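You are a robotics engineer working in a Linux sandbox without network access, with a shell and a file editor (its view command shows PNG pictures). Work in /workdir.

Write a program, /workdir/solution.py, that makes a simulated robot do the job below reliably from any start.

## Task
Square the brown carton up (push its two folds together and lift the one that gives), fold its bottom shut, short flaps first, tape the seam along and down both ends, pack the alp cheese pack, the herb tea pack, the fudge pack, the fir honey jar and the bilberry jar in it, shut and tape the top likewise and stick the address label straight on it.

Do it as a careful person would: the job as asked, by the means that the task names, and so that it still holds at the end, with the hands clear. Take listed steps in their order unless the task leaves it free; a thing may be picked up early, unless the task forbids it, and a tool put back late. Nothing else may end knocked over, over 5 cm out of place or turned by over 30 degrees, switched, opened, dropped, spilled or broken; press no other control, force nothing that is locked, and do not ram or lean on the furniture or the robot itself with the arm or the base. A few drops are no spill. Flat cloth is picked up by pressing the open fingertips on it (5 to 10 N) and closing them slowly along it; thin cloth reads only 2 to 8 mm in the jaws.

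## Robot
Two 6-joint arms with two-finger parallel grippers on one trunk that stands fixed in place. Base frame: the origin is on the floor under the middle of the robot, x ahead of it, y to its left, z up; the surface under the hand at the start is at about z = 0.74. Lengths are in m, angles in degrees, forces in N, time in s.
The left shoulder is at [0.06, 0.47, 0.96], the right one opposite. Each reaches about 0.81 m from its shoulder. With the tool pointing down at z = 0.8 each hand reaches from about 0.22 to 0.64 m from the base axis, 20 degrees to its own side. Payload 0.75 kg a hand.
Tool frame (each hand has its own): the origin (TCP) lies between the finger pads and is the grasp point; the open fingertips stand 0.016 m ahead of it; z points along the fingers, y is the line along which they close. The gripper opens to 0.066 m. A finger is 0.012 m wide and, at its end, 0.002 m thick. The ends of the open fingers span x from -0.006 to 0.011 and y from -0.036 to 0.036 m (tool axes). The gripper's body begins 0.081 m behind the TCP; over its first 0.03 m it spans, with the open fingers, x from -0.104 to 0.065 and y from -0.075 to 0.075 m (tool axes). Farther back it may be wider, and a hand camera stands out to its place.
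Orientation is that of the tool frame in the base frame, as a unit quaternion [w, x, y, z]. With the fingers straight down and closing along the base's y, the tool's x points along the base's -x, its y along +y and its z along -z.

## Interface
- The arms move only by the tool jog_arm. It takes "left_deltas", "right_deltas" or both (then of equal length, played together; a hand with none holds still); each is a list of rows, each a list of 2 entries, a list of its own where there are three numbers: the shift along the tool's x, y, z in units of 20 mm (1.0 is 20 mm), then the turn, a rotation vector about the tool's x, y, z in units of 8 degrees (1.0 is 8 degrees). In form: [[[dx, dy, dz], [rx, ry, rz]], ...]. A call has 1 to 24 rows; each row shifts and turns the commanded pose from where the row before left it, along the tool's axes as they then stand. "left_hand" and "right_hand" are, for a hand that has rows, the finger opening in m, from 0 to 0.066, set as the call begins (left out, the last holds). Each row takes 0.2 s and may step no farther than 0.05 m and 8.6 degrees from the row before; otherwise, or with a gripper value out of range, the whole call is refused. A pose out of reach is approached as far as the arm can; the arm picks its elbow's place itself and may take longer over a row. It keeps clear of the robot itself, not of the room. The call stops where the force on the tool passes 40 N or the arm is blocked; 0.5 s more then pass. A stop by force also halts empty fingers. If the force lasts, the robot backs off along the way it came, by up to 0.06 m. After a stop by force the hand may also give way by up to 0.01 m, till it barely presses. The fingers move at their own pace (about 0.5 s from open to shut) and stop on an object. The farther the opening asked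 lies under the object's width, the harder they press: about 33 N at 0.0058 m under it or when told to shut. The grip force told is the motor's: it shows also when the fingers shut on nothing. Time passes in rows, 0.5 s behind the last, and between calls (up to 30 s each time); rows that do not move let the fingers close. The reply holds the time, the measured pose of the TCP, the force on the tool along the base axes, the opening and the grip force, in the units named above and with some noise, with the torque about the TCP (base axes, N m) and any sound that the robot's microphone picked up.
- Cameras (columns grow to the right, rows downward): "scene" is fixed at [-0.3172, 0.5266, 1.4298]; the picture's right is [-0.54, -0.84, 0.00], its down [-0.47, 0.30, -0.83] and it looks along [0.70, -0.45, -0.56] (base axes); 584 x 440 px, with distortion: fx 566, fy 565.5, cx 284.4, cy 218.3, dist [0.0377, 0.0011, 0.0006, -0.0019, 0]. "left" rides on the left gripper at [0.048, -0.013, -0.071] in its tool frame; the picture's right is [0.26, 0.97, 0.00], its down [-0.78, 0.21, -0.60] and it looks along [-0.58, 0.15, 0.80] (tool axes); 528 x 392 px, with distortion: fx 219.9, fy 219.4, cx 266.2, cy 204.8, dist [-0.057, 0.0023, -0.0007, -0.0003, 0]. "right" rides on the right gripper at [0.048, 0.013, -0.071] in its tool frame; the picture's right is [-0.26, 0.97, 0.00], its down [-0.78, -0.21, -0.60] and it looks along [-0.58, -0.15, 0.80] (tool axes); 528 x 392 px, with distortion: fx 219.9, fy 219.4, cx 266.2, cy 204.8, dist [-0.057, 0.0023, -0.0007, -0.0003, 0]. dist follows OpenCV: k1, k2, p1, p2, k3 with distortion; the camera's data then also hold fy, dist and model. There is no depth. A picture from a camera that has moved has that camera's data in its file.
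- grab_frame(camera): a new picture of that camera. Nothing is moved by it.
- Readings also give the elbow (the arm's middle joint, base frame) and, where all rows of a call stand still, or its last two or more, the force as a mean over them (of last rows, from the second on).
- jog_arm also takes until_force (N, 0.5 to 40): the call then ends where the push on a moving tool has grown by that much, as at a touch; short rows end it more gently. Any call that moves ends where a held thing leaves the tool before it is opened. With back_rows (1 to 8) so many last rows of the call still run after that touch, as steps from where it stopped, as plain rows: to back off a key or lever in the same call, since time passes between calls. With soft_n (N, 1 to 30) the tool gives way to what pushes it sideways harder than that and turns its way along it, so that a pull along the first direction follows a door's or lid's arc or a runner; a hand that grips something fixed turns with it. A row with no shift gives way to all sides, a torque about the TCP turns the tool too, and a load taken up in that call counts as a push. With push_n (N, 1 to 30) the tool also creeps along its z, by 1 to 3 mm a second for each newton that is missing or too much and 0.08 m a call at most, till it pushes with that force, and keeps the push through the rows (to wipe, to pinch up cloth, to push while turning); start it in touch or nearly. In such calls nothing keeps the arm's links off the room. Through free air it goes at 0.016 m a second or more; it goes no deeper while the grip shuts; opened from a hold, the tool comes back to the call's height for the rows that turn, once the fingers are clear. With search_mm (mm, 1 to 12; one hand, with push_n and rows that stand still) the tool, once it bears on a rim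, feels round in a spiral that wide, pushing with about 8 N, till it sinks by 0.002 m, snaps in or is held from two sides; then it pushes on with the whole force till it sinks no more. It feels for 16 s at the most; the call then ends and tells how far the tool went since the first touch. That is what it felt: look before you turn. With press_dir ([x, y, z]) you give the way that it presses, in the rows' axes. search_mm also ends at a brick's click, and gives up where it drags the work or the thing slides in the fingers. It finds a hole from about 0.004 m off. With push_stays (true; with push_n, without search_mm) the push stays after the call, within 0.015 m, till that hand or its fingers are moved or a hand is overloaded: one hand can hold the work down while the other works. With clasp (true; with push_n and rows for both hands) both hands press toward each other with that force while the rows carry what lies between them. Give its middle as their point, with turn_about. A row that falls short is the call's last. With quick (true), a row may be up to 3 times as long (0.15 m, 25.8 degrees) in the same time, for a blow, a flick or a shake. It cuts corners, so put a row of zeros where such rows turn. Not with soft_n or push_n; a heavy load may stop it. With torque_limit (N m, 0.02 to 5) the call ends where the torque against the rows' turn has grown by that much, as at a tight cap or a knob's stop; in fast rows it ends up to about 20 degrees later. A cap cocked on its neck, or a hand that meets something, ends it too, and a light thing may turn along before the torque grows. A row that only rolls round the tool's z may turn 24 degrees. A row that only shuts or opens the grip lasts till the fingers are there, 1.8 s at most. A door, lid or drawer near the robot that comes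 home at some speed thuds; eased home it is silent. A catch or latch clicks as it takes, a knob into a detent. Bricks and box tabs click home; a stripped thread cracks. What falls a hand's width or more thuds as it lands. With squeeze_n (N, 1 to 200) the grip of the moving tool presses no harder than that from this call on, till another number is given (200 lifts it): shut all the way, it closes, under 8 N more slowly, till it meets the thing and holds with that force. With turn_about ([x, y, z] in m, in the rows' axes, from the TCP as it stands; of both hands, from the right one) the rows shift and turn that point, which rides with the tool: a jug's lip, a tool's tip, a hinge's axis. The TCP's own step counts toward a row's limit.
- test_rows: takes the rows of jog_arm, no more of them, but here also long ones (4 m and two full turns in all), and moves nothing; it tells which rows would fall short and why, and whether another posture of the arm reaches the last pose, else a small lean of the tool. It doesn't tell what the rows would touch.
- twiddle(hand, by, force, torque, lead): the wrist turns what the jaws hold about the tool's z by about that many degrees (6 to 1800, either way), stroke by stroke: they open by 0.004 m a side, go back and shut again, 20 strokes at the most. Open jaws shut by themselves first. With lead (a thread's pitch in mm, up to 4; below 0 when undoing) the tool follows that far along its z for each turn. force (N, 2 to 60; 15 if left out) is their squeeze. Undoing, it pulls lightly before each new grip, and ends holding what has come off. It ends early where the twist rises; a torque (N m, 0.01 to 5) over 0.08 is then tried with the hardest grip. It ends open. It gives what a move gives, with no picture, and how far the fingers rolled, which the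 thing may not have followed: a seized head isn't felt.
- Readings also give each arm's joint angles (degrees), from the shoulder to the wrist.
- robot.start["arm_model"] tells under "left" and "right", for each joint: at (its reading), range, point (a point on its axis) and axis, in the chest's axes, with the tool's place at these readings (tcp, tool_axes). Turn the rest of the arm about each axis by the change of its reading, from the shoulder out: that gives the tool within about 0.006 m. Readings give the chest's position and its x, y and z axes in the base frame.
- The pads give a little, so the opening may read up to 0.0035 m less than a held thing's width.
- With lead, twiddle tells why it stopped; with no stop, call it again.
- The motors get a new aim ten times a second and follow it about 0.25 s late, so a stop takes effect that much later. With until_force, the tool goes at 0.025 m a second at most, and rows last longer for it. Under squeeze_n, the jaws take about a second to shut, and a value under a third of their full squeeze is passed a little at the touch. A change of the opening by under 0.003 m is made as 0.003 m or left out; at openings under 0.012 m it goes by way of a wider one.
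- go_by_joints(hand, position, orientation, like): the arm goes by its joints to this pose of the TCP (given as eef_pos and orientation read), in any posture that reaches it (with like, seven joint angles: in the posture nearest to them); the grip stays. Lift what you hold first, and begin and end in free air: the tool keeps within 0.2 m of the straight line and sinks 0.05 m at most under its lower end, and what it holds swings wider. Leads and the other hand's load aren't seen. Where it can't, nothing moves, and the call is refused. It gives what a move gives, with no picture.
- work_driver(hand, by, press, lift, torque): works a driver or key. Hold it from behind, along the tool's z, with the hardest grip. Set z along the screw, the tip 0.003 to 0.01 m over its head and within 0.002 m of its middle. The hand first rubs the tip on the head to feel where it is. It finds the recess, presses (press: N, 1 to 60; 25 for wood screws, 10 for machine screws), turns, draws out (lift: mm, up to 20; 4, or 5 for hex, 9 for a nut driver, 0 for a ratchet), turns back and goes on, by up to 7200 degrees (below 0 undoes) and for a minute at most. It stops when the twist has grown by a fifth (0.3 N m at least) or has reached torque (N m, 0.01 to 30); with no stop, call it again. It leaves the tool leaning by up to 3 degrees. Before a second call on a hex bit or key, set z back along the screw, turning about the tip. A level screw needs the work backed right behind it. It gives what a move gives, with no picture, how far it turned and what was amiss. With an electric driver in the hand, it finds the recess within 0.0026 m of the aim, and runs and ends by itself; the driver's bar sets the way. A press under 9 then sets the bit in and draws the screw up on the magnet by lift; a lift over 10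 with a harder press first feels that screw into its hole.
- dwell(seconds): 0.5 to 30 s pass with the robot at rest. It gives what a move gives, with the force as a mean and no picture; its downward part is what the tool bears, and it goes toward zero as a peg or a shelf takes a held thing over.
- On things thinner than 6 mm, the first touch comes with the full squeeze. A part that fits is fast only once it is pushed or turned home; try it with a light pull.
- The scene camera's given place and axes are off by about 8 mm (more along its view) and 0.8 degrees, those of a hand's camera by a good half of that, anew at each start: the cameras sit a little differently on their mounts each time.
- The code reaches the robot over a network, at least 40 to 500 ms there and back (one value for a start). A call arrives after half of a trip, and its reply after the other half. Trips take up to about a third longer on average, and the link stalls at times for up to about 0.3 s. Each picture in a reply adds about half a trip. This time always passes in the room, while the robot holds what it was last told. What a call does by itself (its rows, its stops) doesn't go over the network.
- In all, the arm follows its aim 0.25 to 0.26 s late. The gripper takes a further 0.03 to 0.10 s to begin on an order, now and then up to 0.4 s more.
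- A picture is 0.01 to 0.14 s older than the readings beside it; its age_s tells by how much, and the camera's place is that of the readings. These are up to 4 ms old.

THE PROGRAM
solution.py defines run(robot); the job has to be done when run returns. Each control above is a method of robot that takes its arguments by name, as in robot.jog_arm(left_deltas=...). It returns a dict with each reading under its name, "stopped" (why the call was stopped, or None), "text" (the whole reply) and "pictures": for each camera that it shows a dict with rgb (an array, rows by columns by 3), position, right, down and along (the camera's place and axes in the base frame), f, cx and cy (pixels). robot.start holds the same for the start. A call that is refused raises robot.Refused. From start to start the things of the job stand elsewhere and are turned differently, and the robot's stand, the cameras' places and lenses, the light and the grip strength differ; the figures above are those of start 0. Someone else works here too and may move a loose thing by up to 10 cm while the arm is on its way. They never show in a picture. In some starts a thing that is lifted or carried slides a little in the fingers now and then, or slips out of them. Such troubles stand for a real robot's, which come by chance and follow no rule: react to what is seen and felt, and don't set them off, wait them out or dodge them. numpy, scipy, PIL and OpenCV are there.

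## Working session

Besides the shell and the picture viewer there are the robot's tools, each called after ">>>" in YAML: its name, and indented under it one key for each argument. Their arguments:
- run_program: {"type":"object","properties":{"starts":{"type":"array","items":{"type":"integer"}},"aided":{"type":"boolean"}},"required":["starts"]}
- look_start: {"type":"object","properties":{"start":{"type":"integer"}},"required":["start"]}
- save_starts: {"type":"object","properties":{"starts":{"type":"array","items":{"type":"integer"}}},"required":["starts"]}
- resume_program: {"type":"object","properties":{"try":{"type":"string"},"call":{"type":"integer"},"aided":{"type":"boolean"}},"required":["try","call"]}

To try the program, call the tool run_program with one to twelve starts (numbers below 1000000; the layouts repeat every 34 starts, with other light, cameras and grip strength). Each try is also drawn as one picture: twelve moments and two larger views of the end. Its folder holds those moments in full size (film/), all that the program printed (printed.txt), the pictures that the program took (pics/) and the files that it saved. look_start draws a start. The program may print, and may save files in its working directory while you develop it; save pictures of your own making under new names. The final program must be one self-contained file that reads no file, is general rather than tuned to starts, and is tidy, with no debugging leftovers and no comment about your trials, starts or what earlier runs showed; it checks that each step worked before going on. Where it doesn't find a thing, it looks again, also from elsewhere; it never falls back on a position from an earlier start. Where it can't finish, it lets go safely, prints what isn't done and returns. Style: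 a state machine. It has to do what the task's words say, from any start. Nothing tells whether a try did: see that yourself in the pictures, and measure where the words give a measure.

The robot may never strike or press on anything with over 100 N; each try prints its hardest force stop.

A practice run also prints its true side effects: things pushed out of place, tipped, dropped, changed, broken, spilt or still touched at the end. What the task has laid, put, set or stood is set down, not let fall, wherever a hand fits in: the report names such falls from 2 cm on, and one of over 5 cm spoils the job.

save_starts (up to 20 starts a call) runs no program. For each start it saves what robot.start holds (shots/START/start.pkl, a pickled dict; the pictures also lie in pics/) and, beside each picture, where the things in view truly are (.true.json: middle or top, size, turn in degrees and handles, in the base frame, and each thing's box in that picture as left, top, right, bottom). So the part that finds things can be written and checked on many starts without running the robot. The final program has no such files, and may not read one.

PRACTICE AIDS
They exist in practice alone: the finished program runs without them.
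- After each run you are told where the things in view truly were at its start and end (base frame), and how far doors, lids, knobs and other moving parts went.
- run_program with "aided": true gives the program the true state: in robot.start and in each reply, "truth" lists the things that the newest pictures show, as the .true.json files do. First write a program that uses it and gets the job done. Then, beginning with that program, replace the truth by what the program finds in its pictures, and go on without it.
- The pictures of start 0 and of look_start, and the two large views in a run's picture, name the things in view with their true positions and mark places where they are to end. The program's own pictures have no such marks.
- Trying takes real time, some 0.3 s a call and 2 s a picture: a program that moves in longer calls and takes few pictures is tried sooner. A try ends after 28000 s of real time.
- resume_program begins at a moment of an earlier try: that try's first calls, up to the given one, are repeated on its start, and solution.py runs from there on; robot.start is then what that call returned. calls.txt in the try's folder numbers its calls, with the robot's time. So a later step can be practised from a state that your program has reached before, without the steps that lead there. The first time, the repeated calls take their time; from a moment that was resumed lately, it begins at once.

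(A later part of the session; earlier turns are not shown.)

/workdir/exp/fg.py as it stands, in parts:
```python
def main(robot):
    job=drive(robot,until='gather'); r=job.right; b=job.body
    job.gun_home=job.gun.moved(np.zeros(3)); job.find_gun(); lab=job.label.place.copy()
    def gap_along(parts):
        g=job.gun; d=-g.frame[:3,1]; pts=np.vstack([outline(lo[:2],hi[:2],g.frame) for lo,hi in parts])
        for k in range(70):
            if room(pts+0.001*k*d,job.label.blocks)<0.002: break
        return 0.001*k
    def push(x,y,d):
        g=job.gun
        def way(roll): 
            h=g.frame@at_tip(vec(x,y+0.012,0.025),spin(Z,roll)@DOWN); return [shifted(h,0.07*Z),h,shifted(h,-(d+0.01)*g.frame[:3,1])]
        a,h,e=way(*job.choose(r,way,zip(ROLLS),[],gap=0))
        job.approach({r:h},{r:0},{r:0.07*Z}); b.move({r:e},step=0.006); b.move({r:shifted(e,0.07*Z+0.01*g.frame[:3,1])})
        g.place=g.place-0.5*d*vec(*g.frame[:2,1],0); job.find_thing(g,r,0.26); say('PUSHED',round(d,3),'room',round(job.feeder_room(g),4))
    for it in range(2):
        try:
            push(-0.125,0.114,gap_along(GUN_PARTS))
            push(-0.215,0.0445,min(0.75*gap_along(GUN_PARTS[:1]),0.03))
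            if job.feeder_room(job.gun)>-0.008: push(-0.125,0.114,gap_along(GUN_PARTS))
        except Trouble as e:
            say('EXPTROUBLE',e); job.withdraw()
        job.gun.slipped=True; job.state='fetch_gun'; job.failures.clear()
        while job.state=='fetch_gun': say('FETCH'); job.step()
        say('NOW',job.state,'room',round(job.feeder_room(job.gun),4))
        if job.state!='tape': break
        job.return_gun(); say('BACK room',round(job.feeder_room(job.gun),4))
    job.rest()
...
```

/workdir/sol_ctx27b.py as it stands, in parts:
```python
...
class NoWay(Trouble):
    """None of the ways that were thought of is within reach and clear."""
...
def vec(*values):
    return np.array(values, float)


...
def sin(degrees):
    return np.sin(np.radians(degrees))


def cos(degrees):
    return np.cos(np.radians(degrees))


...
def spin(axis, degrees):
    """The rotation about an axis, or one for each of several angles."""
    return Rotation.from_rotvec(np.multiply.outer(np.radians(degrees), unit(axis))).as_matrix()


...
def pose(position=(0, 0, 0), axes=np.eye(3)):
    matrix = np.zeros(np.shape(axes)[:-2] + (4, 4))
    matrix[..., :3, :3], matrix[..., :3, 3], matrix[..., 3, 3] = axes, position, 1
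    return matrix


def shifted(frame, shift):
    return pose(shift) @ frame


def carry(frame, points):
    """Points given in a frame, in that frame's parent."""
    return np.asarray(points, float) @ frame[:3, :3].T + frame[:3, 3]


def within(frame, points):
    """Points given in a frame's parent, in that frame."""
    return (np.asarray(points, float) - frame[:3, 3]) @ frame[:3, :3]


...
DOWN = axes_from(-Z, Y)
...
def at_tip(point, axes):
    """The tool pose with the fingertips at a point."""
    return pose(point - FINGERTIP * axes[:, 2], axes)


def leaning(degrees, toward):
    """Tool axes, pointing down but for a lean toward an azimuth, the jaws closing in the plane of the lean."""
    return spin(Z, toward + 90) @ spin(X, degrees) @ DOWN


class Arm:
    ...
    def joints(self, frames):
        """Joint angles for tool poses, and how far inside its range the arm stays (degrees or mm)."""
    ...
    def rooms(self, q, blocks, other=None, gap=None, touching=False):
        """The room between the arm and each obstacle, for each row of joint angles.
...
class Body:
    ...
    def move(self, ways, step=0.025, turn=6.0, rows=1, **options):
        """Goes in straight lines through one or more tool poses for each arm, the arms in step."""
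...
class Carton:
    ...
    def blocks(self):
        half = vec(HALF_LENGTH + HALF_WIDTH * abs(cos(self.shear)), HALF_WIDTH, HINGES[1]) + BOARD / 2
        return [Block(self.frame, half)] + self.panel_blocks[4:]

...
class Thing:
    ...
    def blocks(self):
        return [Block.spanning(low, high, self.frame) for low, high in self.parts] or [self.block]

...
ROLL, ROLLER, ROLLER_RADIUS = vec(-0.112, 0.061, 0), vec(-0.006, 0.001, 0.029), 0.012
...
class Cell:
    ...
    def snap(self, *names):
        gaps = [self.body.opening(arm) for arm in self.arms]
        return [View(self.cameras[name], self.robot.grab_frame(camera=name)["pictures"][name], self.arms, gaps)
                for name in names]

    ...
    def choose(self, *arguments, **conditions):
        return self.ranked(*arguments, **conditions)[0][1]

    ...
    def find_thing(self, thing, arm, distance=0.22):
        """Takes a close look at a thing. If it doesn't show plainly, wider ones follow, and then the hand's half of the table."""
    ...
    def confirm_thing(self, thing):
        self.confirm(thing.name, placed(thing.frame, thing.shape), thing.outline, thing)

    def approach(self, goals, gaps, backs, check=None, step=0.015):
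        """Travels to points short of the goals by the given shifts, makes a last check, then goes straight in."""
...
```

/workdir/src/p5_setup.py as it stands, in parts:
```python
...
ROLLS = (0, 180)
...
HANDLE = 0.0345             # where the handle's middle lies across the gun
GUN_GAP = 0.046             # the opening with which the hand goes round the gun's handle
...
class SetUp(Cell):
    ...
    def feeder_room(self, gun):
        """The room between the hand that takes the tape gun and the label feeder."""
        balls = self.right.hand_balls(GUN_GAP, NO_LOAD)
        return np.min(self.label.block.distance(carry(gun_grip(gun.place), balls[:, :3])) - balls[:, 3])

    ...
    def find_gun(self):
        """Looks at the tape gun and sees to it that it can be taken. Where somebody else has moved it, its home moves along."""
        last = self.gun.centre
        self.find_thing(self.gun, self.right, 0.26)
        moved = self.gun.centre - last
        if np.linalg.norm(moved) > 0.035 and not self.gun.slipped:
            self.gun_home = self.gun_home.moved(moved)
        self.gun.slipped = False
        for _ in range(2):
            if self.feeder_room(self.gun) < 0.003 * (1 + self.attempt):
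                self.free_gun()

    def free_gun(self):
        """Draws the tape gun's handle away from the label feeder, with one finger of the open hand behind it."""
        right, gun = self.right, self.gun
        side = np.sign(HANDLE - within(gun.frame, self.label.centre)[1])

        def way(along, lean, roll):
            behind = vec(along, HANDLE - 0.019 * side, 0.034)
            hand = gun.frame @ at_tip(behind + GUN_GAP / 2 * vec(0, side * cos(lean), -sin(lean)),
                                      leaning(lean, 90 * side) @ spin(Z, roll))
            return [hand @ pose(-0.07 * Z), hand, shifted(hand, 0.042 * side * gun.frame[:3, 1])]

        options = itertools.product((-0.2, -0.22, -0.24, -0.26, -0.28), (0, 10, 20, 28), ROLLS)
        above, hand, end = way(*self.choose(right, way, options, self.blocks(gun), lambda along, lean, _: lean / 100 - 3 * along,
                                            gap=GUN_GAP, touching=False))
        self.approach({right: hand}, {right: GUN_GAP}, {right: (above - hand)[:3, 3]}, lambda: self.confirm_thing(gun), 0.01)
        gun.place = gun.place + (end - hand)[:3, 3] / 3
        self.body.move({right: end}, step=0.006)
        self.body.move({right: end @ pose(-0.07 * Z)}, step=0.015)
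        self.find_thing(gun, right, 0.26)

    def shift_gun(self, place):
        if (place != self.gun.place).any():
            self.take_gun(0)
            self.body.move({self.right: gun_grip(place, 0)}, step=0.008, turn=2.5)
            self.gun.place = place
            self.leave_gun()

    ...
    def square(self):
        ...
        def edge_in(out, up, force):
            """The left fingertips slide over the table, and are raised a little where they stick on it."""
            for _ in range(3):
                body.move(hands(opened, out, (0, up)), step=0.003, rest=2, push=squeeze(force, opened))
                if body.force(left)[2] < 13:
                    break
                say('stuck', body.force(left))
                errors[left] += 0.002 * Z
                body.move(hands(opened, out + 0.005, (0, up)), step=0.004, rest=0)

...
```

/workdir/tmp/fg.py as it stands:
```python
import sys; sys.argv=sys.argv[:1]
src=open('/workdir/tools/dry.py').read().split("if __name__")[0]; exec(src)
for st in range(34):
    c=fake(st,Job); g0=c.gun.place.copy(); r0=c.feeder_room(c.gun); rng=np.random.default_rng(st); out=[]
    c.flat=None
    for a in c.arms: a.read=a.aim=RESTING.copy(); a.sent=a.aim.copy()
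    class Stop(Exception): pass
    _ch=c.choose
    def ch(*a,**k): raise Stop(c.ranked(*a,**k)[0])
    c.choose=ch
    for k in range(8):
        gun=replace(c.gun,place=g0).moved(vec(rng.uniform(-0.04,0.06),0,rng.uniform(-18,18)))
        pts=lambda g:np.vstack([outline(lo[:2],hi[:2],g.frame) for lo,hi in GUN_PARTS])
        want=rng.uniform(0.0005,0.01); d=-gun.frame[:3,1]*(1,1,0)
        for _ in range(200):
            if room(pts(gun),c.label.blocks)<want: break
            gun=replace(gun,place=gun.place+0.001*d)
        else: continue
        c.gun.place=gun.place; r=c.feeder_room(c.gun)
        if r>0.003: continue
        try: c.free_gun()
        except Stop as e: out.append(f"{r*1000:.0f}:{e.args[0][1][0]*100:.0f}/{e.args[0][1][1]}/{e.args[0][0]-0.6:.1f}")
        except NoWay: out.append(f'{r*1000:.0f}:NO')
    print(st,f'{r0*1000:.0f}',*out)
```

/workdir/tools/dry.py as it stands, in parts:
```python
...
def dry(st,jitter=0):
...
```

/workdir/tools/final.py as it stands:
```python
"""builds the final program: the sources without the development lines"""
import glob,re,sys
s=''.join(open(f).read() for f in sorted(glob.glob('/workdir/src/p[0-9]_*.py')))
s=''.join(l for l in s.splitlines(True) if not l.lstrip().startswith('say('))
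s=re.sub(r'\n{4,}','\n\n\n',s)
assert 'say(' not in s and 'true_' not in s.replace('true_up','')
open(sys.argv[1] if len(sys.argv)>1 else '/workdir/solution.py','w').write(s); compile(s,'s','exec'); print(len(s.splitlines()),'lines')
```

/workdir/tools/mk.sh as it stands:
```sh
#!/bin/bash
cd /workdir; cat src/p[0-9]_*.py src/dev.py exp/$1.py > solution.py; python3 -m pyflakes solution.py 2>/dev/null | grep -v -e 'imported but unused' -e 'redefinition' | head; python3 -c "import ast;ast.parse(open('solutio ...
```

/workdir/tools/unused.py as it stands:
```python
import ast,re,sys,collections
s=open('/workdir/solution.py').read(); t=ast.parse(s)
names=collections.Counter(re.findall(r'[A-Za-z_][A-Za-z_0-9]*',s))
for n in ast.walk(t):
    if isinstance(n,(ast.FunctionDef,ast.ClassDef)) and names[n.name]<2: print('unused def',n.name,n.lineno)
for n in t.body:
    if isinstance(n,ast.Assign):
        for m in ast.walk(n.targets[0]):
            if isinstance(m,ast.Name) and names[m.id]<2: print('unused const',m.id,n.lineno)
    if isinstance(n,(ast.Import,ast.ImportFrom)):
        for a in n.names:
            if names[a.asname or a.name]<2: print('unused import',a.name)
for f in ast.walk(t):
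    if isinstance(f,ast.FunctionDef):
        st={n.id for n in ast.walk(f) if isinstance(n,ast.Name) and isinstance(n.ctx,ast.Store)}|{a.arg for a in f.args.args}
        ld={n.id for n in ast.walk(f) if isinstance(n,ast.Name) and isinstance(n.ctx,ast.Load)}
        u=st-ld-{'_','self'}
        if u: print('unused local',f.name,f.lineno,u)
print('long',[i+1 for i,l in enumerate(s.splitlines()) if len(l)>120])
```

```bash
cd /workdir; for s in 23 14 18 27 10 33; do echo "== $s"; grep -E "PUSHED|FREE|NOW|BACK|While|EXC|TROUBLE|REACH" runs/114_start$s/printed.txt | cut -c1-170; done
```

```text
== 23
[52 98s] PUSHED 0.047 room -0.0296
[56 107s] EXPTROUBLE the arm stopped: stopped in row 7 (right hand): the force on the tool passed its limit at 47 N (the readings are from after the stop); the commanded 
[63 115s] FREE from -0.0182 [0.59 -0.39 2.837]
[75 131s] FREED to -0.007 [0.582 -0.403 -6.598]
[75 131s] FREE from -0.007 [0.582 -0.403 -6.598]
[87 147s] FREED to 0.0226 [0.56 -0.418 -21.345]
[96 170s] NOW tape room 0.0226
[105 189s] BACK room 0.024
[112 203s] PUSHED 0.01 room 0.0095
[119 217s] PUSHED 0.028 room -0.0173
[122 220s] FREE from -0.0168 [0.578 -0.404 -4.007]
[133 235s] FREED to 0.0014 [0.565 -0.418 -14.211]
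[133 235s] FREE from 0.0014 [0.565 -0.418 -14.211]
[143 248s] FREED to 0.0341 [0.545 -0.43 -29.424]
[152 268s] NOW tape room 0.0341
[161 286s] BACK room 0.0346
== 14
[52 94s] PUSHED 0.046 room -0.0312
[61 107s] PUSHED 0.0 room -0.03
[64 110s] FREE from -0.0296 [0.588 -0.282 8.754]
[74 123s] FREED to -0.0159 [0.579 -0.297 -0.95 ]
[74 123s] FREE from -0.0159 [0.579 -0.297 -0.95 ]
[84 136s] FREED to 0.0025 [0.569 -0.312 -11.702]
[94 160s] NOW tape room 0.0025
[103 179s] BACK room 0.0038
[112 195s] PUSHED 0.007 room -0.0122
[119 208s] PUSHED 0.013 room -0.022
[122 211s] FREE from -0.0229 [0.584 -0.3 1.994]
[132 224s] FREED to -0.0109 [0.574 -0.314 -8.211]
[132 224s] FREE from -0.0109 [0.574 -0.314 -8.211]
[142 237s] FREED to 0.0101 [0.558 -0.329 -19.978]
[151 256s] NOW tape room 0.0101
[160 274s] BACK room 0.0109
== 18
[50 84s] PUSHED 0.067 room -0.0275
[57 94s] PUSHED 0.0 room -0.028
[60 96s] FREE from -0.028 [0.67 -0.371 7.723]
While trying to take up the tape gun: the right arm has no way to get there.
[60 96s] TROUBLE [('fetch_gun', 2191), ('find_gun', 1686), ('fg', 3153)]
[67 102s] FREE from -0.0281 [0.67 -0.371 7.696]
While trying to take up the tape gun: the right arm has no way to get there.
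[67 102s] TROUBLE [('fetch_gun', 2191), ('find_gun', 1686), ('fg', 3153)]
[74 109s] FREE from -0.0282 [0.67 -0.372 7.655]
While trying to take up the tape gun: the right arm has no way to get there.
[74 109s] TROUBLE [('fetch_gun', 2191), ('find_gun', 1686), ('fg', 3153)]
[81 115s] FREE from -0.0279 [0.67 -0.371 7.707]
While trying to take up the tape gun: the right arm has no way to get there.
[81 115s] TROUBLE [('fetch_gun', 2191), ('find_gun', 1686), ('fg', 3153)]
[85 121s] NOW give_up room -0.0279
== 27
[59 122s] PUSHED 0.051 room -0.0245
[66 134s] PUSHED 0.0 room -0.0305
[69 137s] FREE from -0.0303 [0.515 -0.499 5.079]
[90 174s] FREED to -0.0117 [0.501 -0.522 -8.881]
[90 174s] FREE from -0.0117 [0.501 -0.522 -8.881]
[100 189s] FREED to 0.0089 [0.487 -0.534 -19.857]
[110 217s] NOW tape room 0.0089
[119 237s] BACK room 0.0086
[128 254s] PUSHED 0.003 room 0.0009
[135 269s] PUSHED 0.022 room -0.0161
[138 272s] FREE from -0.0177 [0.508 -0.52 -6.18 ]
[149 292s] FREED to 0.0038 [0.494 -0.538 -19.197]
[159 318s] NOW tape room 0.0038
[168 339s] BACK room 0.0071
== 10
[58 94s] PUSHED 0.048 room -0.0205
[65 104s] PUSHED 0.004 room -0.0281
[68 106s] FREE from -0.0281 [0.645 -0.485 8.484]
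[78 118s] FREED to -0.0147 [0.64 -0.496 -0.191]
[78 118s] FREE from -0.0147 [0.64 -0.496 -0.191]
[98 147s] FREED to 0.0008 [0.627 -0.515 -11.029]
[107 169s] NOW tape room 0.0008
[116 188s] BACK room 0.0004
[124 202s] PUSHED 0.002 room -0.0079
[131 212s] PUSHED 0.017 room -0.0177
[134 214s] FREE from -0.0177 [0.646 -0.5 1.211]
[144 227s] FREED to -0.0063 [0.635 -0.516 -9.192]
[144 227s] FREE from -0.0063 [0.635 -0.516 -9.192]
[154 239s] FREED to 0.0257 [0.616 -0.53 -24.408]
[163 260s] NOW tape room 0.0257
[172 278s] BACK room 0.0295
== 33
[60 98s] PUSHED 0.065 room -0.021
[67 107s] PUSHED 0.0 room -0.0272
[70 109s] FREE from -0.0273 [0.597 -0.419 0.143]
While trying to take up the tape gun: the right arm has no way to get there.
[70 109s] TROUBLE [('fetch_gun', 2191), ('find_gun', 1686), ('fg', 3153)]
[77 115s] FREE from -0.0274 [0.597 -0.419 0.198]
While trying to take up the tape gun: the right arm has no way to get there.
[77 115s] TROUBLE [('fetch_gun', 2191), ('find_gun', 1686), ('fg', 3153)]
[84 121s] FREE from -0.0275 [0.597 -0.419 0.184]
While trying to take up the tape gun: the right arm has no way to get there.
[84 121s] TROUBLE [('fetch_gun', 2191), ('find_gun', 1686), ('fg', 3153)]
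[91 127s] FREE from -0.0271 [0.597 -0.419 0.169]
While trying to take up the tape gun: the right arm has no way to get there.
[91 127s] TROUBLE [('fetch_gun', 2191), ('find_gun', 1686), ('fg', 3153)]
[95 132s] NOW give_up room -0.0271
```

```bash
cd /workdir; python3 - <<'EOF'
import re
p='/workdir/src/p5_setup.py'; s=open(p).read()
a=s.index('    def free_gun(self):'); b=s.index('    def shift_gun(self, place):')
s=s[:a]+'''    def free_gun(self):
        """Pushes the tape gun away from the label feeder, with the open fingers against its roll or round its handle."""
        right, gun = self.right, self.gun
        side = np.sign(HANDLE - within(gun.frame, self.label.centre)[1])
        hands = [at_tip(ROLL + (-0.01, -0.07 * side, 0.036), spin(Z, roll) @ DOWN) for roll in (90, -90)]
        for along, lean, roll in itertools.product(np.arange(-28, -19) / 100, (0, 10, 20, 28), ROLLS):
            finger = vec(along, HANDLE - 0.017 * side, 0.036)
            hands.append(at_tip(finger + GUN_GAP / 2 * vec(0, side * cos(lean), -sin(lean)),
                                leaning(lean, 90 * side) @ spin(Z, roll)))

        def way(hand):
            return gun.frame @ [hand @ pose(-0.07 * Z), hand, shifted(hand, (0.035 - hand[0, 3] / 15) * side * Y)]

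        above, hand, end = way(*self.choose(right, way, zip(hands), self.blocks(gun), lambda hand: 3 * (hand[2, 2] - hand[0, 3]),
                                            gap=GUN_GAP, touching=False))
        self.approach({right: hand}, {right: GUN_GAP}, {right: (above - hand)[:3, 3]}, lambda: self.confirm_thing(gun), 0.01)
        self.body.move({right: end}, step=0.006)
        self.body.move({right: end @ pose(-0.07 * Z)}, step=0.015)
        self.find_thing(gun, right, 0.26)

'''+s[b:]
s=s.replace('''        for _ in range(2):
            if self.feeder_room(self.gun)''','''        for _ in range(3):
            if self.feeder_room(self.gun)''')
open(p,'w').write(s)
EOF
cat > tmp/fg2.py <<'EOF'
import sys; sys.argv=sys.argv[:1]
src=open('/workdir/tools/dry.py').read().split("if __name__")[0]; exec(src)
for st,pl in (18,(0.67,-0.371,7.7)),(33,(0.597,-0.419,0.17)):
    import glob
    n=sorted(int(f.split('_')[-1][:-4]) for f in glob.glob(f'/workdir/runs/114_start{st}/snap_*.pkl'))[-1]
    c=snap(f'114_start{st}',n); c.gun.place=vec(*pl)
    print('label',c.label.place,'in gun',within(c.gun.frame,carry(c.label.frame,[(-0.035,0.062,0),(0.087,0.062,0)])))
    def ch(arm,way,options,blocks,dislike,**k):
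        options=list(options); W=np.array([way(*o) for o in options]); q,m=arm.joints(W.reshape(-1,4,4)); m=m.reshape(len(W),-1).min(1)
        R=arm.rooms(q,blocks,None,k['gap'],False).reshape(-1,len(W),3).min(2)
        for i in np.argsort(-np.minimum(R.min(0)*1000,m))[:5]: print(options[i][0][:3,3],round(np.degrees(np.arccos(-options[i][0][2,2]))),'margin',round(m[i]),'room',round(R[:,i].min()*1000,1),R[:,i].argmin(),len(blocks))
        raise NoWay('x')
    c.choose=ch
    try: c.free_gun()
    except NoWay: pass
EOF
python3 tmp/fg2.py
```

```text
label [ 0.413 -0.443  4.946] in gun [[-0.296  0.027  0.   ]
 [-0.174  0.021  0.   ]]
[-0.122 -0.009  0.052] 0 margin 25 room 12.2 6 8
[-0.122 -0.009  0.052] 0 margin 25 room 12.2 6 8
[-0.2    0.045  0.039] 28 margin 25 room -6.5 6 8
[-0.2    0.045  0.039] 28 margin 26 room -6.5 6 8
[-0.21   0.045  0.039] 28 margin 27 room -7.0 6 8
label [ 0.319 -0.456 -3.304] in gun [[-0.309  0.028  0.   ]
 [-0.187  0.021  0.   ]]
[-0.122 -0.009  0.052] 0 margin 37 room 22.7 6 8
[-0.122 -0.009  0.052] 0 margin 37 room 22.7 6 8
[-0.2    0.045  0.039] 28 margin 33 room -6.1 6 8
[-0.2    0.045  0.039] 28 margin 33 room -6.1 6 8
[-0.21   0.045  0.039] 28 margin 34 room -6.8 6 8
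```

```bash
cd /workdir; sed -i 's/for it in range(2)/for it in range(1)/' exp/fg.py; bash tools/mk.sh fg
```

```text
(no output)
```

>>> run_program:
  starts: [18,33,14,22]
  aided: true

```text
start 18: the program ran to its end; ended at 208 s after 124 calls; force stops 0; side effects: none; picture: runs/115_start18/film.png
truly, at the start (base frame, m): alp cheese pack middle [0.287, 0.506, 0.761], turned -31.0 degrees; brown carton inside top [0.358, 0.215, 0.828], turned -105.0 degrees; herb tea pack middle [0.595, 0.359, 0.762], turned 116.0 degrees; fudge pack middle [0.412, 0.472, 0.756], turned 167.0 degrees; fir honey jar middle [0.423, 0.58, 0.764], turned -157.0 degrees; bilberry jar middle [0.568, 0.466, 0.764], turned -91.0 degrees; address label middle [0.41, -0.445, 0.815], turned -85.0 degrees; brown carton back bottom flap middle [0.266, 0.065, 0.752], turned to 0.0 degrees (shut 90.0, open 0.0); brown carton back wall middle [0.361, 0.038, 0.752], turned to 178.0 degrees (shut 90.0, open 0.0); brown carton back top flap middle [0.456, 0.012, 0.752], turned to 0.0 degrees (shut 90.0, open 0.0); brown carton front bottom flap middle [0.311, 0.228, 0.742], turned to 0.0 degrees (shut 90.0, open 0.0); brown carton left bottom flap middle [0.324, 0.261, 0.749], turned to 0.0 degrees (shut 90.0, open 0.0); brown carton left wall middle [0.416, 0.236, 0.749], turned to 2.0 degrees (shut 90.0, open 0.0); brown carton front top flap middle [0.501, 0.176, 0.742], turned to 0.0 degrees (shut 90.0, open 0.0); brown carton left top flap middle [0.507, 0.211, 0.749], turned to 0.0 degrees (shut 90.0, open 0.0); red tape gun middle [0.513, -0.277, 0.769], turned 0.0 degrees
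truly, at the end (base frame, m): brown carton middle [0.406, 0.202, 0.742], turned -105.0 degrees; alp cheese pack middle [0.287, 0.506, 0.761], turned -31.0 degrees; brown carton inside top [0.358, 0.215, 0.828], turned -105.0 degrees; herb tea pack middle [0.595, 0.359, 0.762], turned 116.0 degrees; fudge pack middle [0.412, 0.472, 0.756], turned 167.0 degrees; fir honey jar middle [0.423, 0.58, 0.764], turned -157.0 degrees; bilberry jar middle [0.568, 0.466, 0.764], turned -91.0 degrees; address label middle [0.41, -0.445, 0.815], turned -85.0 degrees; label feeder middle [0.436, -0.443, 0.777], turned -85.0 degrees; brown carton left bottom flap middle [0.324, 0.261, 0.749], turned to 0.0 degrees (shut 90.0, open 0.0); red tape gun middle [0.445, -0.288, 0.769], turned 10.0 degrees; brown carton front bottom flap middle [0.311, 0.228, 0.742], turned to 0.0 degrees (shut 90.0, open 0.0); brown carton left wall middle [0.416, 0.236, 0.749], turned to 2.0 degrees (shut 90.0, open 0.0); brown carton left top flap middle [0.507, 0.211, 0.749], turned to 0.0 degrees (shut 90.0, open 0.0); brown carton front top flap middle [0.501, 0.176, 0.742], turned to 0.0 degrees (shut 90.0, open 0.0); brown carton back bottom flap middle [0.266, 0.065, 0.752], turned to 0.0 degrees (shut 90.0, open 0.0)
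truly, parts that move: brown carton back bottom flap turns from 90 (shut) to 0 (open) degrees: 0 at the start, 0 to 0 on the way, 0 at the end; brown carton back wall turns from 90 (shut) to 0 (open) degrees: 178 at the start, 178 to 178 on the way, 178 at the end; brown carton back top flap turns from 90 (shut) to 0 (open) degrees: 0 at the start, 0 to 0 on the way, 0 at the end; brown carton front bottom flap turns from 90 (shut) to 0 (open) degrees: 0 at the start, 0 to 0 on the way, 0 at the end; brown carton left bottom flap turns from 90 (shut) to 0 (open) degrees: 0 at the start, 0 to 0 on the way, 0 at the end; brown carton left wall turns from 90 (shut) to 0 (open) degrees: 2 at the start, 2 to 2 on the way, 2 at the end; brown carton front top flap turns from 90 (shut) to 0 (open) degrees: 0 at the start, 0 to 0 on the way, 0 at the end; brown carton left top flap turns from 90 (shut) to 0 (open) degrees: 0 at the start, 0 to 0 on the way, 0 at the end

start 33: the program ran to its end; ended at 215 s after 135 calls; force stops 0; side effects: none; picture: runs/115_start33/film.png
truly, at the start (base frame, m): brown carton middle [0.396, 0.096, 0.742], turned -115.0 degrees; alp cheese pack middle [0.239, 0.306, 0.761], turned 168.0 degrees; brown carton inside top [0.352, 0.117, 0.828], turned -115.0 degrees; herb tea pack middle [0.355, 0.356, 0.762], turned -75.0 degrees; fudge pack middle [0.318, 0.494, 0.756], turned 28.0 degrees; fir honey jar middle [0.508, 0.38, 0.764], turned 174.0 degrees; bilberry jar middle [0.458, 0.291, 0.764], turned 101.0 degrees; address label middle [0.316, -0.456, 0.815], turned -94.0 degrees; brown carton back wall middle [0.325, -0.058, 0.752], turned to 178.0 degrees (shut 90.0, open 0.0); brown carton back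 bottom flap middle [0.235, -0.016, 0.752], turned to 0.0 degrees (shut 90.0, open 0.0); brown carton back top flap middle [0.414, -0.1, 0.752], turned to 0.0 degrees (shut 90.0, open 0.0); brown carton left wall middle [0.411, 0.128, 0.749], turned to 2.0 degrees (shut 90.0, open 0.0); brown carton front bottom flap middle [0.307, 0.138, 0.742], turned to 0.0 degrees (shut 90.0, open 0.0); brown carton front top flap middle [0.486, 0.054, 0.742], turned to 0.0 degrees (shut 90.0, open 0.0); brown carton left bottom flap middle [0.325, 0.168, 0.749], turned to 0.0 degrees (shut 90.0, open 0.0); brown carton left top flap middle [0.497, 0.087, 0.749], turned to 0.0 degrees (shut 90.0, open 0.0)
truly, at the end (base frame, m): brown carton middle [0.396, 0.096, 0.742], turned -115.0 degrees; alp cheese pack middle [0.239, 0.306, 0.761], turned 168.0 degrees; brown carton inside top [0.352, 0.117, 0.828], turned -115.0 degrees; herb tea pack middle [0.355, 0.356, 0.762], turned -75.0 degrees; fudge pack middle [0.318, 0.494, 0.756], turned 28.0 degrees; fir honey jar middle [0.508, 0.38, 0.764], turned 174.0 degrees; bilberry jar middle [0.458, 0.291, 0.764], turned 101.0 degrees; address label middle [0.316, -0.456, 0.815], turned -94.0 degrees; label feeder middle [0.342, -0.458, 0.777], turned -94.0 degrees; red tape gun middle [0.439, -0.316, 0.769], turned 2.0 degrees; brown carton left bottom flap middle [0.325, 0.168, 0.749], turned to 0.0 degrees (shut 90.0, open 0.0); brown carton front bottom flap middle [0.307, 0.138, 0.742], turned to 0.0 degrees (shut 90.0, open 0.0); brown carton right top flap middle [0.396, -0.13, 0.745], turned to -0.0 degrees (shut 90.0, open 0.0); brown carton left wall middle [0.411, 0.128, 0.749], turned to 2.0 degrees (shut 90.0, open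 0.0); brown carton back top flap middle [0.414, -0.1, 0.752], turned to 0.0 degrees (shut 90.0, open 0.0); brown carton right wall middle [0.31, -0.09, 0.745], turned to 2.0 degrees (shut 90.0, open 0.0)
truly, parts that move: brown carton back wall turns from 90 (shut) to 0 (open) degrees: 178 at the start, 178 to 178 on the way, 178 at the end; brown carton back bottom flap turns from 90 (shut) to 0 (open) degrees: 0 at the start, 0 to 0 on the way, 0 at the end; brown carton back top flap turns from 90 (shut) to 0 (open) degrees: 0 at the start, 0 to 0 on the way, 0 at the end; brown carton left wall turns from 90 (shut) to 0 (open) degrees: 2 at the start, 2 to 2 on the way, 2 at the end; brown carton front bottom flap turns from 90 (shut) to 0 (open) degrees: 0 at the start, 0 to 0 on the way, 0 at the end; brown carton front top flap turns from 90 (shut) to 0 (open) degrees: 0 at the start, 0 to 0 on the way, 0 at the end; brown carton left bottom flap turns from 90 (shut) to 0 (open) degrees: 0 at the start, 0 to 0 on the way, 0 at the end; brown carton left top flap turns from 90 (shut) to 0 (open) degrees: 0 at the start, 0 to 0 on the way, 0 at the end

start 14: the program ran to its end; ended at 186 s after 102 calls; force stops 1, the hardest at 41 N; side effects: none; picture: runs/115_start14/film.png
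truly, at the start (base frame, m): brown carton middle [0.418, 0.185, 0.742], turned -90.0 degrees; alp cheese pack middle [0.325, 0.599, 0.761], turned 145.0 degrees; brown carton inside top [0.368, 0.185, 0.828], turned -90.0 degrees; herb tea pack middle [0.349, 0.374, 0.762], turned -170.0 degrees; fudge pack middle [0.542, 0.551, 0.756], turned 47.0 degrees; fir honey jar middle [0.304, 0.496, 0.764], turned -117.0 degrees; bilberry jar middle [0.449, 0.589, 0.764], turned -148.0 degrees; address label middle [0.393, -0.35, 0.815], turned -90.0 degrees; brown carton back bottom flap middle [0.319, 0.015, 0.752], turned to 0.0 degrees (shut 90.0, open 0.0); brown carton back wall middle [0.418, 0.015, 0.752], turned to 178.0 degrees (shut 90.0, open 0.0); brown carton back top flap middle [0.517, 0.015, 0.752], turned to 0.0 degrees (shut 90.0, open 0.0); red tape gun middle [0.432, -0.193, 0.769], turned 5.0 degrees; brown carton front bottom flap middle [0.319, 0.185, 0.742], turned to 0.0 degrees (shut 90.0, open 0.0); brown carton left bottom flap middle [0.323, 0.22, 0.749], turned to 0.0 degrees (shut 90.0, open 0.0); brown carton left wall middle [0.418, 0.22, 0.749], turned to 2.0 degrees (shut 90.0, open 0.0); brown carton front top flap middle [0.517, 0.185, 0.742], turned to 0.0 degrees (shut 90.0, open 0.0)
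truly, at the end (base frame, m): brown carton middle [0.418, 0.185, 0.742], turned -90.0 degrees; alp cheese pack middle [0.325, 0.599, 0.761], turned 145.0 degrees; brown carton inside top [0.368, 0.185, 0.828], turned -90.0 degrees; herb tea pack middle [0.349, 0.374, 0.762], turned -170.0 degrees; fudge pack middle [0.542, 0.551, 0.756], turned 47.0 degrees; fir honey jar middle [0.304, 0.496, 0.764], turned -117.0 degrees; bilberry jar middle [0.449, 0.589, 0.764], turned -148.0 degrees; address label middle [0.393, -0.35, 0.815], turned -90.0 degrees; label feeder middle [0.419, -0.35, 0.777], turned -90.0 degrees; brown carton left bottom flap middle [0.323, 0.22, 0.749], turned to 0.0 degrees (shut 90.0, open 0.0); brown carton left wall middle [0.418, 0.22, 0.749], turned to 2.0 degrees (shut 90.0, open 0.0); red tape gun middle [0.459, -0.206, 0.769], turned -28.0 degrees; brown carton front bottom flap middle [0.319, 0.185, 0.742], turned to 0.0 degrees (shut 90.0, open 0.0); brown carton left top flap middle [0.513, 0.22, 0.749], turned to 0.0 degrees (shut 90.0, open 0.0); brown carton front top flap middle [0.517, 0.185, 0.742], turned to 0.0 degrees (shut 90.0, open 0.0)
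truly, parts that move: brown carton back bottom flap turns from 90 (shut) to 0 (open) degrees: 0 at the start, 0 to 0 on the way, 0 at the end; brown carton back wall turns from 90 (shut) to 0 (open) degrees: 178 at the start, 178 to 178 on the way, 178 at the end; brown carton back top flap turns from 90 (shut) to 0 (open) degrees: 0 at the start, 0 to 0 on the way, 0 at the end; brown carton front bottom flap turns from 90 (shut) to 0 (open) degrees: 0 at the start, 0 to 0 on the way, 0 at the end; brown carton left bottom flap turns from 90 (shut) to 0 (open) degrees: 0 at the start, 0 to 0 on the way, 0 at the end; brown carton left wall turns from 90 (shut) to 0 (open) degrees: 2 at the start, 2 to 2 on the way, 2 at the end; brown carton front top flap turns from 90 (shut) to 0 (open) degrees: 0 at the start, 0 to 0 on the way, 0 at the end; brown carton left top flap turns from 90 (shut) to 0 (open) degrees: 0 at the start, 0 to 0 on the way, 0 at the end

start 22: the program ran to its end; ended at 186 s after 108 calls; force stops 1, the hardest at 47 N; side effects: none; picture: runs/115_start22/film.png
truly, at the start (base frame, m): brown carton middle [0.328, 0.112, 0.742], turned -76.0 degrees; alp cheese pack middle [0.325, 0.362, 0.761], turned -92.0 degrees; brown carton inside top [0.28, 0.1, 0.828], turned -76.0 degrees; herb tea pack middle [0.451, 0.348, 0.762], turned -125.0 degrees; fudge pack middle [0.576, 0.248, 0.756], turned -133.0 degrees; fir honey jar middle [0.348, 0.476, 0.764], turned -121.0 degrees; bilberry jar middle [0.474, 0.474, 0.764], turned 60.0 degrees; address label middle [0.301, -0.423, 0.815], turned -79.0 degrees; brown carton back wall middle [0.369, -0.053, 0.752], turned to 178.0 degrees (shut 90.0, open 0.0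); brown carton back top flap middle [0.465, -0.03, 0.752], turned to 0.0 degrees (shut 90.0, open 0.0); brown carton back bottom flap middle [0.273, -0.077, 0.752], turned to 0.0 degrees (shut 90.0, open 0.0); brown carton left wall middle [0.32, 0.146, 0.749], turned to 2.0 degrees (shut 90.0, open 0.0); brown carton front top flap middle [0.424, 0.135, 0.742], turned to 0.0 degrees (shut 90.0, open 0.0); brown carton front bottom flap middle [0.232, 0.088, 0.742], turned to 0.0 degrees (shut 90.0, open 0.0); brown carton right bottom flap middle [0.285, -0.11, 0.745], turned to -0.0 degrees (shut 90.0, open 0.0); brown carton left top flap middle [0.412, 0.168, 0.749], turned to 0.0 degrees (shut 90.0, open 0.0)
truly, at the end (base frame, m): brown carton middle [0.328, 0.112, 0.742], turned -76.0 degrees; alp cheese pack middle [0.325, 0.362, 0.761], turned -92.0 degrees; brown carton inside top [0.28, 0.1, 0.828], turned -76.0 degrees; herb tea pack middle [0.451, 0.348, 0.762], turned -125.0 degrees; fudge pack middle [0.576, 0.248, 0.756], turned -133.0 degrees; fir honey jar middle [0.348, 0.476, 0.764], turned -121.0 degrees; bilberry jar middle [0.474, 0.474, 0.764], turned 60.0 degrees; address label middle [0.301, -0.423, 0.815], turned -79.0 degrees; label feeder middle [0.327, -0.418, 0.777], turned -79.0 degrees; red tape gun middle [0.416, -0.258, 0.769], turned 10.0 degrees; brown carton left top flap middle [0.412, 0.168, 0.749], turned to 0.0 degrees (shut 90.0, open 0.0); brown carton left wall middle [0.32, 0.146, 0.749], turned to 2.0 degrees (shut 90.0, open 0.0); brown carton front top flap middle [0.424, 0.135, 0.742], turned to 0.0 degrees (shut 90.0, open 0.0); brown carton left bottom flap middle [0.228, 0.123, 0.749], turned to 0.0 degrees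 (shut 90.0, open 0.0); brown carton right bottom flap middle [0.285, -0.11, 0.745], turned to -0.0 degrees (shut 90.0, open 0.0); brown carton right wall middle [0.378, -0.088, 0.745], turned to 2.0 degrees (shut 90.0, open 0.0)
truly, parts that move: brown carton back wall turns from 90 (shut) to 0 (open) degrees: 178 at the start, 178 to 178 on the way, 178 at the end; brown carton back top flap turns from 90 (shut) to 0 (open) degrees: 0 at the start, 0 to 0 on the way, 0 at the end; brown carton back bottom flap turns from 90 (shut) to 0 (open) degrees: 0 at the start, 0 to 0 on the way, 0 at the end; brown carton left wall turns from 90 (shut) to 0 (open) degrees: 2 at the start, 2 to 2 on the way, 2 at the end; brown carton front top flap turns from 90 (shut) to 0 (open) degrees: 0 at the start, 0 to 0 on the way, 0 at the end; brown carton front bottom flap turns from 90 (shut) to 0 (open) degrees: 0 at the start, 0 to 0 on the way, 0 at the end; brown carton right bottom flap turns from 90 (shut) to 0 (open) degrees: -0 at the start, -0 to -0 on the way, -0 at the end; brown carton left top flap turns from 90 (shut) to 0 (open) degrees: 0 at the start, 0 to 0 on the way, 0 at the end
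```

```bash
cd /workdir; for s in 18 33 14 22; do echo "== $s"; grep -E "PUSHED|FREE|NOW|BACK|While|EXC|TROUBLE|REACH" runs/115_start$s/printed.txt | cut -c1-150; done
```

```text
== 18
[50 82s] PUSHED 0.067 room -0.0272
[57 92s] PUSHED 0.0 room -0.0274
[60 94s] FREE from -0.027 [0.67 -0.375 6.633]
[72 110s] FREED to -0.0119 [0.662 -0.339 10.598]
[72 110s] FREE from -0.0119 [0.662 -0.339 10.598]
[91 140s] FREED to 0.0056 [0.653 -0.296 17.681]
[113 181s] NOW tape room 0.0187
[122 201s] BACK room 0.0207
== 33
[60 97s] PUSHED 0.066 room -0.02
[67 106s] PUSHED 0.002 room -0.027
[70 108s] FREE from -0.0275 [0.597 -0.415 1.149]
[90 137s] FREED to -0.0141 [0.59 -0.379 5.498]
[90 137s] FREE from -0.0141 [0.59 -0.379 5.498]
[100 151s] FREED to 0.0065 [0.585 -0.342 9.811]
[124 190s] NOW tape room 0.0129
[133 209s] BACK room 0.0156
== 14
[51 92s] PUSHED 0.047 room -0.0314
[55 100s] EXPTROUBLE the arm stopped: stopped in row 2 (right hand): the force on the tool passed its limit at 41 N (the readings are from after the s
[62 108s] FREE from -0.0177 [0.587 -0.293 2.459]
[72 122s] FREED to -0.0003 [0.574 -0.311 -10.376]
[72 122s] FREE from -0.0003 [0.574 -0.311 -10.376]
[82 137s] FREED to 0.036 [0.548 -0.329 -28.905]
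[91 158s] NOW tape room 0.036
[100 178s] BACK room 0.0356
== 22
[50 84s] PUSHED 0.069 room -0.0229
[52 90s] EXPTROUBLE the arm stopped: stopped in row 8 (right hand): the force on the tool passed its limit at 47 N (the readings are from after the st
[59 97s] FREE from -0.0177 [0.574 -0.366 -0.887]
[78 125s] FREED to -0.0036 [0.57 -0.323 5.472]
[78 125s] FREE from -0.0036 [0.57 -0.323 5.472]
[88 138s] FREED to 0.0163 [0.563 -0.291 8.974]
[97 161s] NOW tape room 0.0163
[106 180s] BACK room 0.0152
```

```bash
cd /workdir; python3 tools/final.py; python3 tools/unused.py; cp solution.py sol_ctx28a.py; rm -rf src_ctx28a; cp -r src src_ctx28a; diff sol_ctx27b.py solution.py; awk 'length>135' solution.py | wc -l
```

```text
2977 lines
long [215, 390, 551, 598, 713, 735, 883, 931, 1052, 1061, 1076, 1085, 1131, 1160, 1204, 1213, 1254, 1276, 1322, 1323, 1334, 1340, 1390, 1401, 1404, 1443, 1472, 1483, 1504, 1508, 1522, 1572, 1587, 1590, 1614, 1668, 1672, 1684, 1696, 1698, 1727, 1746, 1783, 1791, 1839, 1847, 1862, 1864, 1896, 1900, 1909, 1924, 1926, 1928, 1941, 1957, 1982, 2014, 2020, 2025, 2063, 2077, 2083, 2086, 2089, 2101, 2115, 2117, 2191, 2294, 2298, 2310, 2328, 2332, 2359, 2383, 2422, 2424, 2432, 2449, 2457, 2470, 2473, 2507, 2509, 2511, 2521, 2582, 2586, 2645, 2658, 2832, 2859, 2923]
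1449a1450
> HANDLE = 0.0345             # where the handle's middle lies across the gun
1550c1551
<     return on_table(*place) @ pose((-0.196, 0.0345, 0.03), spin(Z, roll) @ DOWN)
---
>     return on_table(*place) @ pose((-0.196, HANDLE, 0.03), spin(Z, roll) @ DOWN)
1653,1654c1654,1655
<     def cramped(self, gun):
<         """A cost that grows as the hand that takes the tape gun comes close to the label feeder."""
---
>     def feeder_room(self, gun):
>         """The room between the hand that takes the tape gun and the label feeder."""
1656,1657c1657,1661
<         clear = self.label.block.distance(carry(gun_grip(gun.place), balls[:, :3])) - balls[:, 3]
<         return 2 * max(1 - clear.min() / 0.012, 0) ** 2
---
>         return np.min(self.label.block.distance(carry(gun_grip(gun.place), balls[:, :3])) - balls[:, 3])
> 
>     def cramped(self, gun):
>         """A cost that grows as that room runs short."""
>         return 2 * max(1 - self.feeder_room(gun) / 0.012, 0) ** 2
1668c1672
<         """Looks at the tape gun. Where somebody else has moved it, its home moves along."""
---
>         """Looks at the tape gun and sees to it that it can be taken. Where somebody else has moved it, its home moves along."""
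1674a1679,1701
>         for _ in range(3):
>             if self.feeder_room(self.gun) < 0.003 * (1 + self.attempt):
>                 self.free_gun()
> 
>     def free_gun(self):
>         """Pushes the tape gun away from the label feeder, with the open fingers against its roll or round its handle."""
>         right, gun = self.right, self.gun
>         side = np.sign(HANDLE - within(gun.frame, self.label.centre)[1])
>         hands = [at_tip(ROLL + (-0.01, -0.07 * side, 0.036), spin(Z, roll) @ DOWN) for roll in (90, -90)]
>         for along, lean, roll in itertools.product(np.arange(-28, -19) / 100, (0, 10, 20, 28), ROLLS):
>             finger = vec(along, HANDLE - 0.017 * side, 0.036)
>             hands.append(at_tip(finger + GUN_GAP / 2 * vec(0, side * cos(lean), -sin(lean)),
>                                 leaning(lean, 90 * side) @ spin(Z, roll)))
> 
>         def way(hand):
>             return gun.frame @ [hand @ pose(-0.07 * Z), hand, shifted(hand, (0.035 - hand[0, 3] / 15) * side * Y)]
> 
>         above, hand, end = way(*self.choose(right, way, zip(hands), self.blocks(gun), lambda hand: 3 * (hand[2, 2] - hand[0, 3]),
>                                             gap=GUN_GAP, touching=False))
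>         self.approach({right: hand}, {right: GUN_GAP}, {right: (above - hand)[:3, 3]}, lambda: self.confirm_thing(gun), 0.01)
>         self.body.move({right: end}, step=0.006)
>         self.body.move({right: end @ pose(-0.07 * Z)}, step=0.015)
>         self.find_thing(gun, right, 0.26)
1
```

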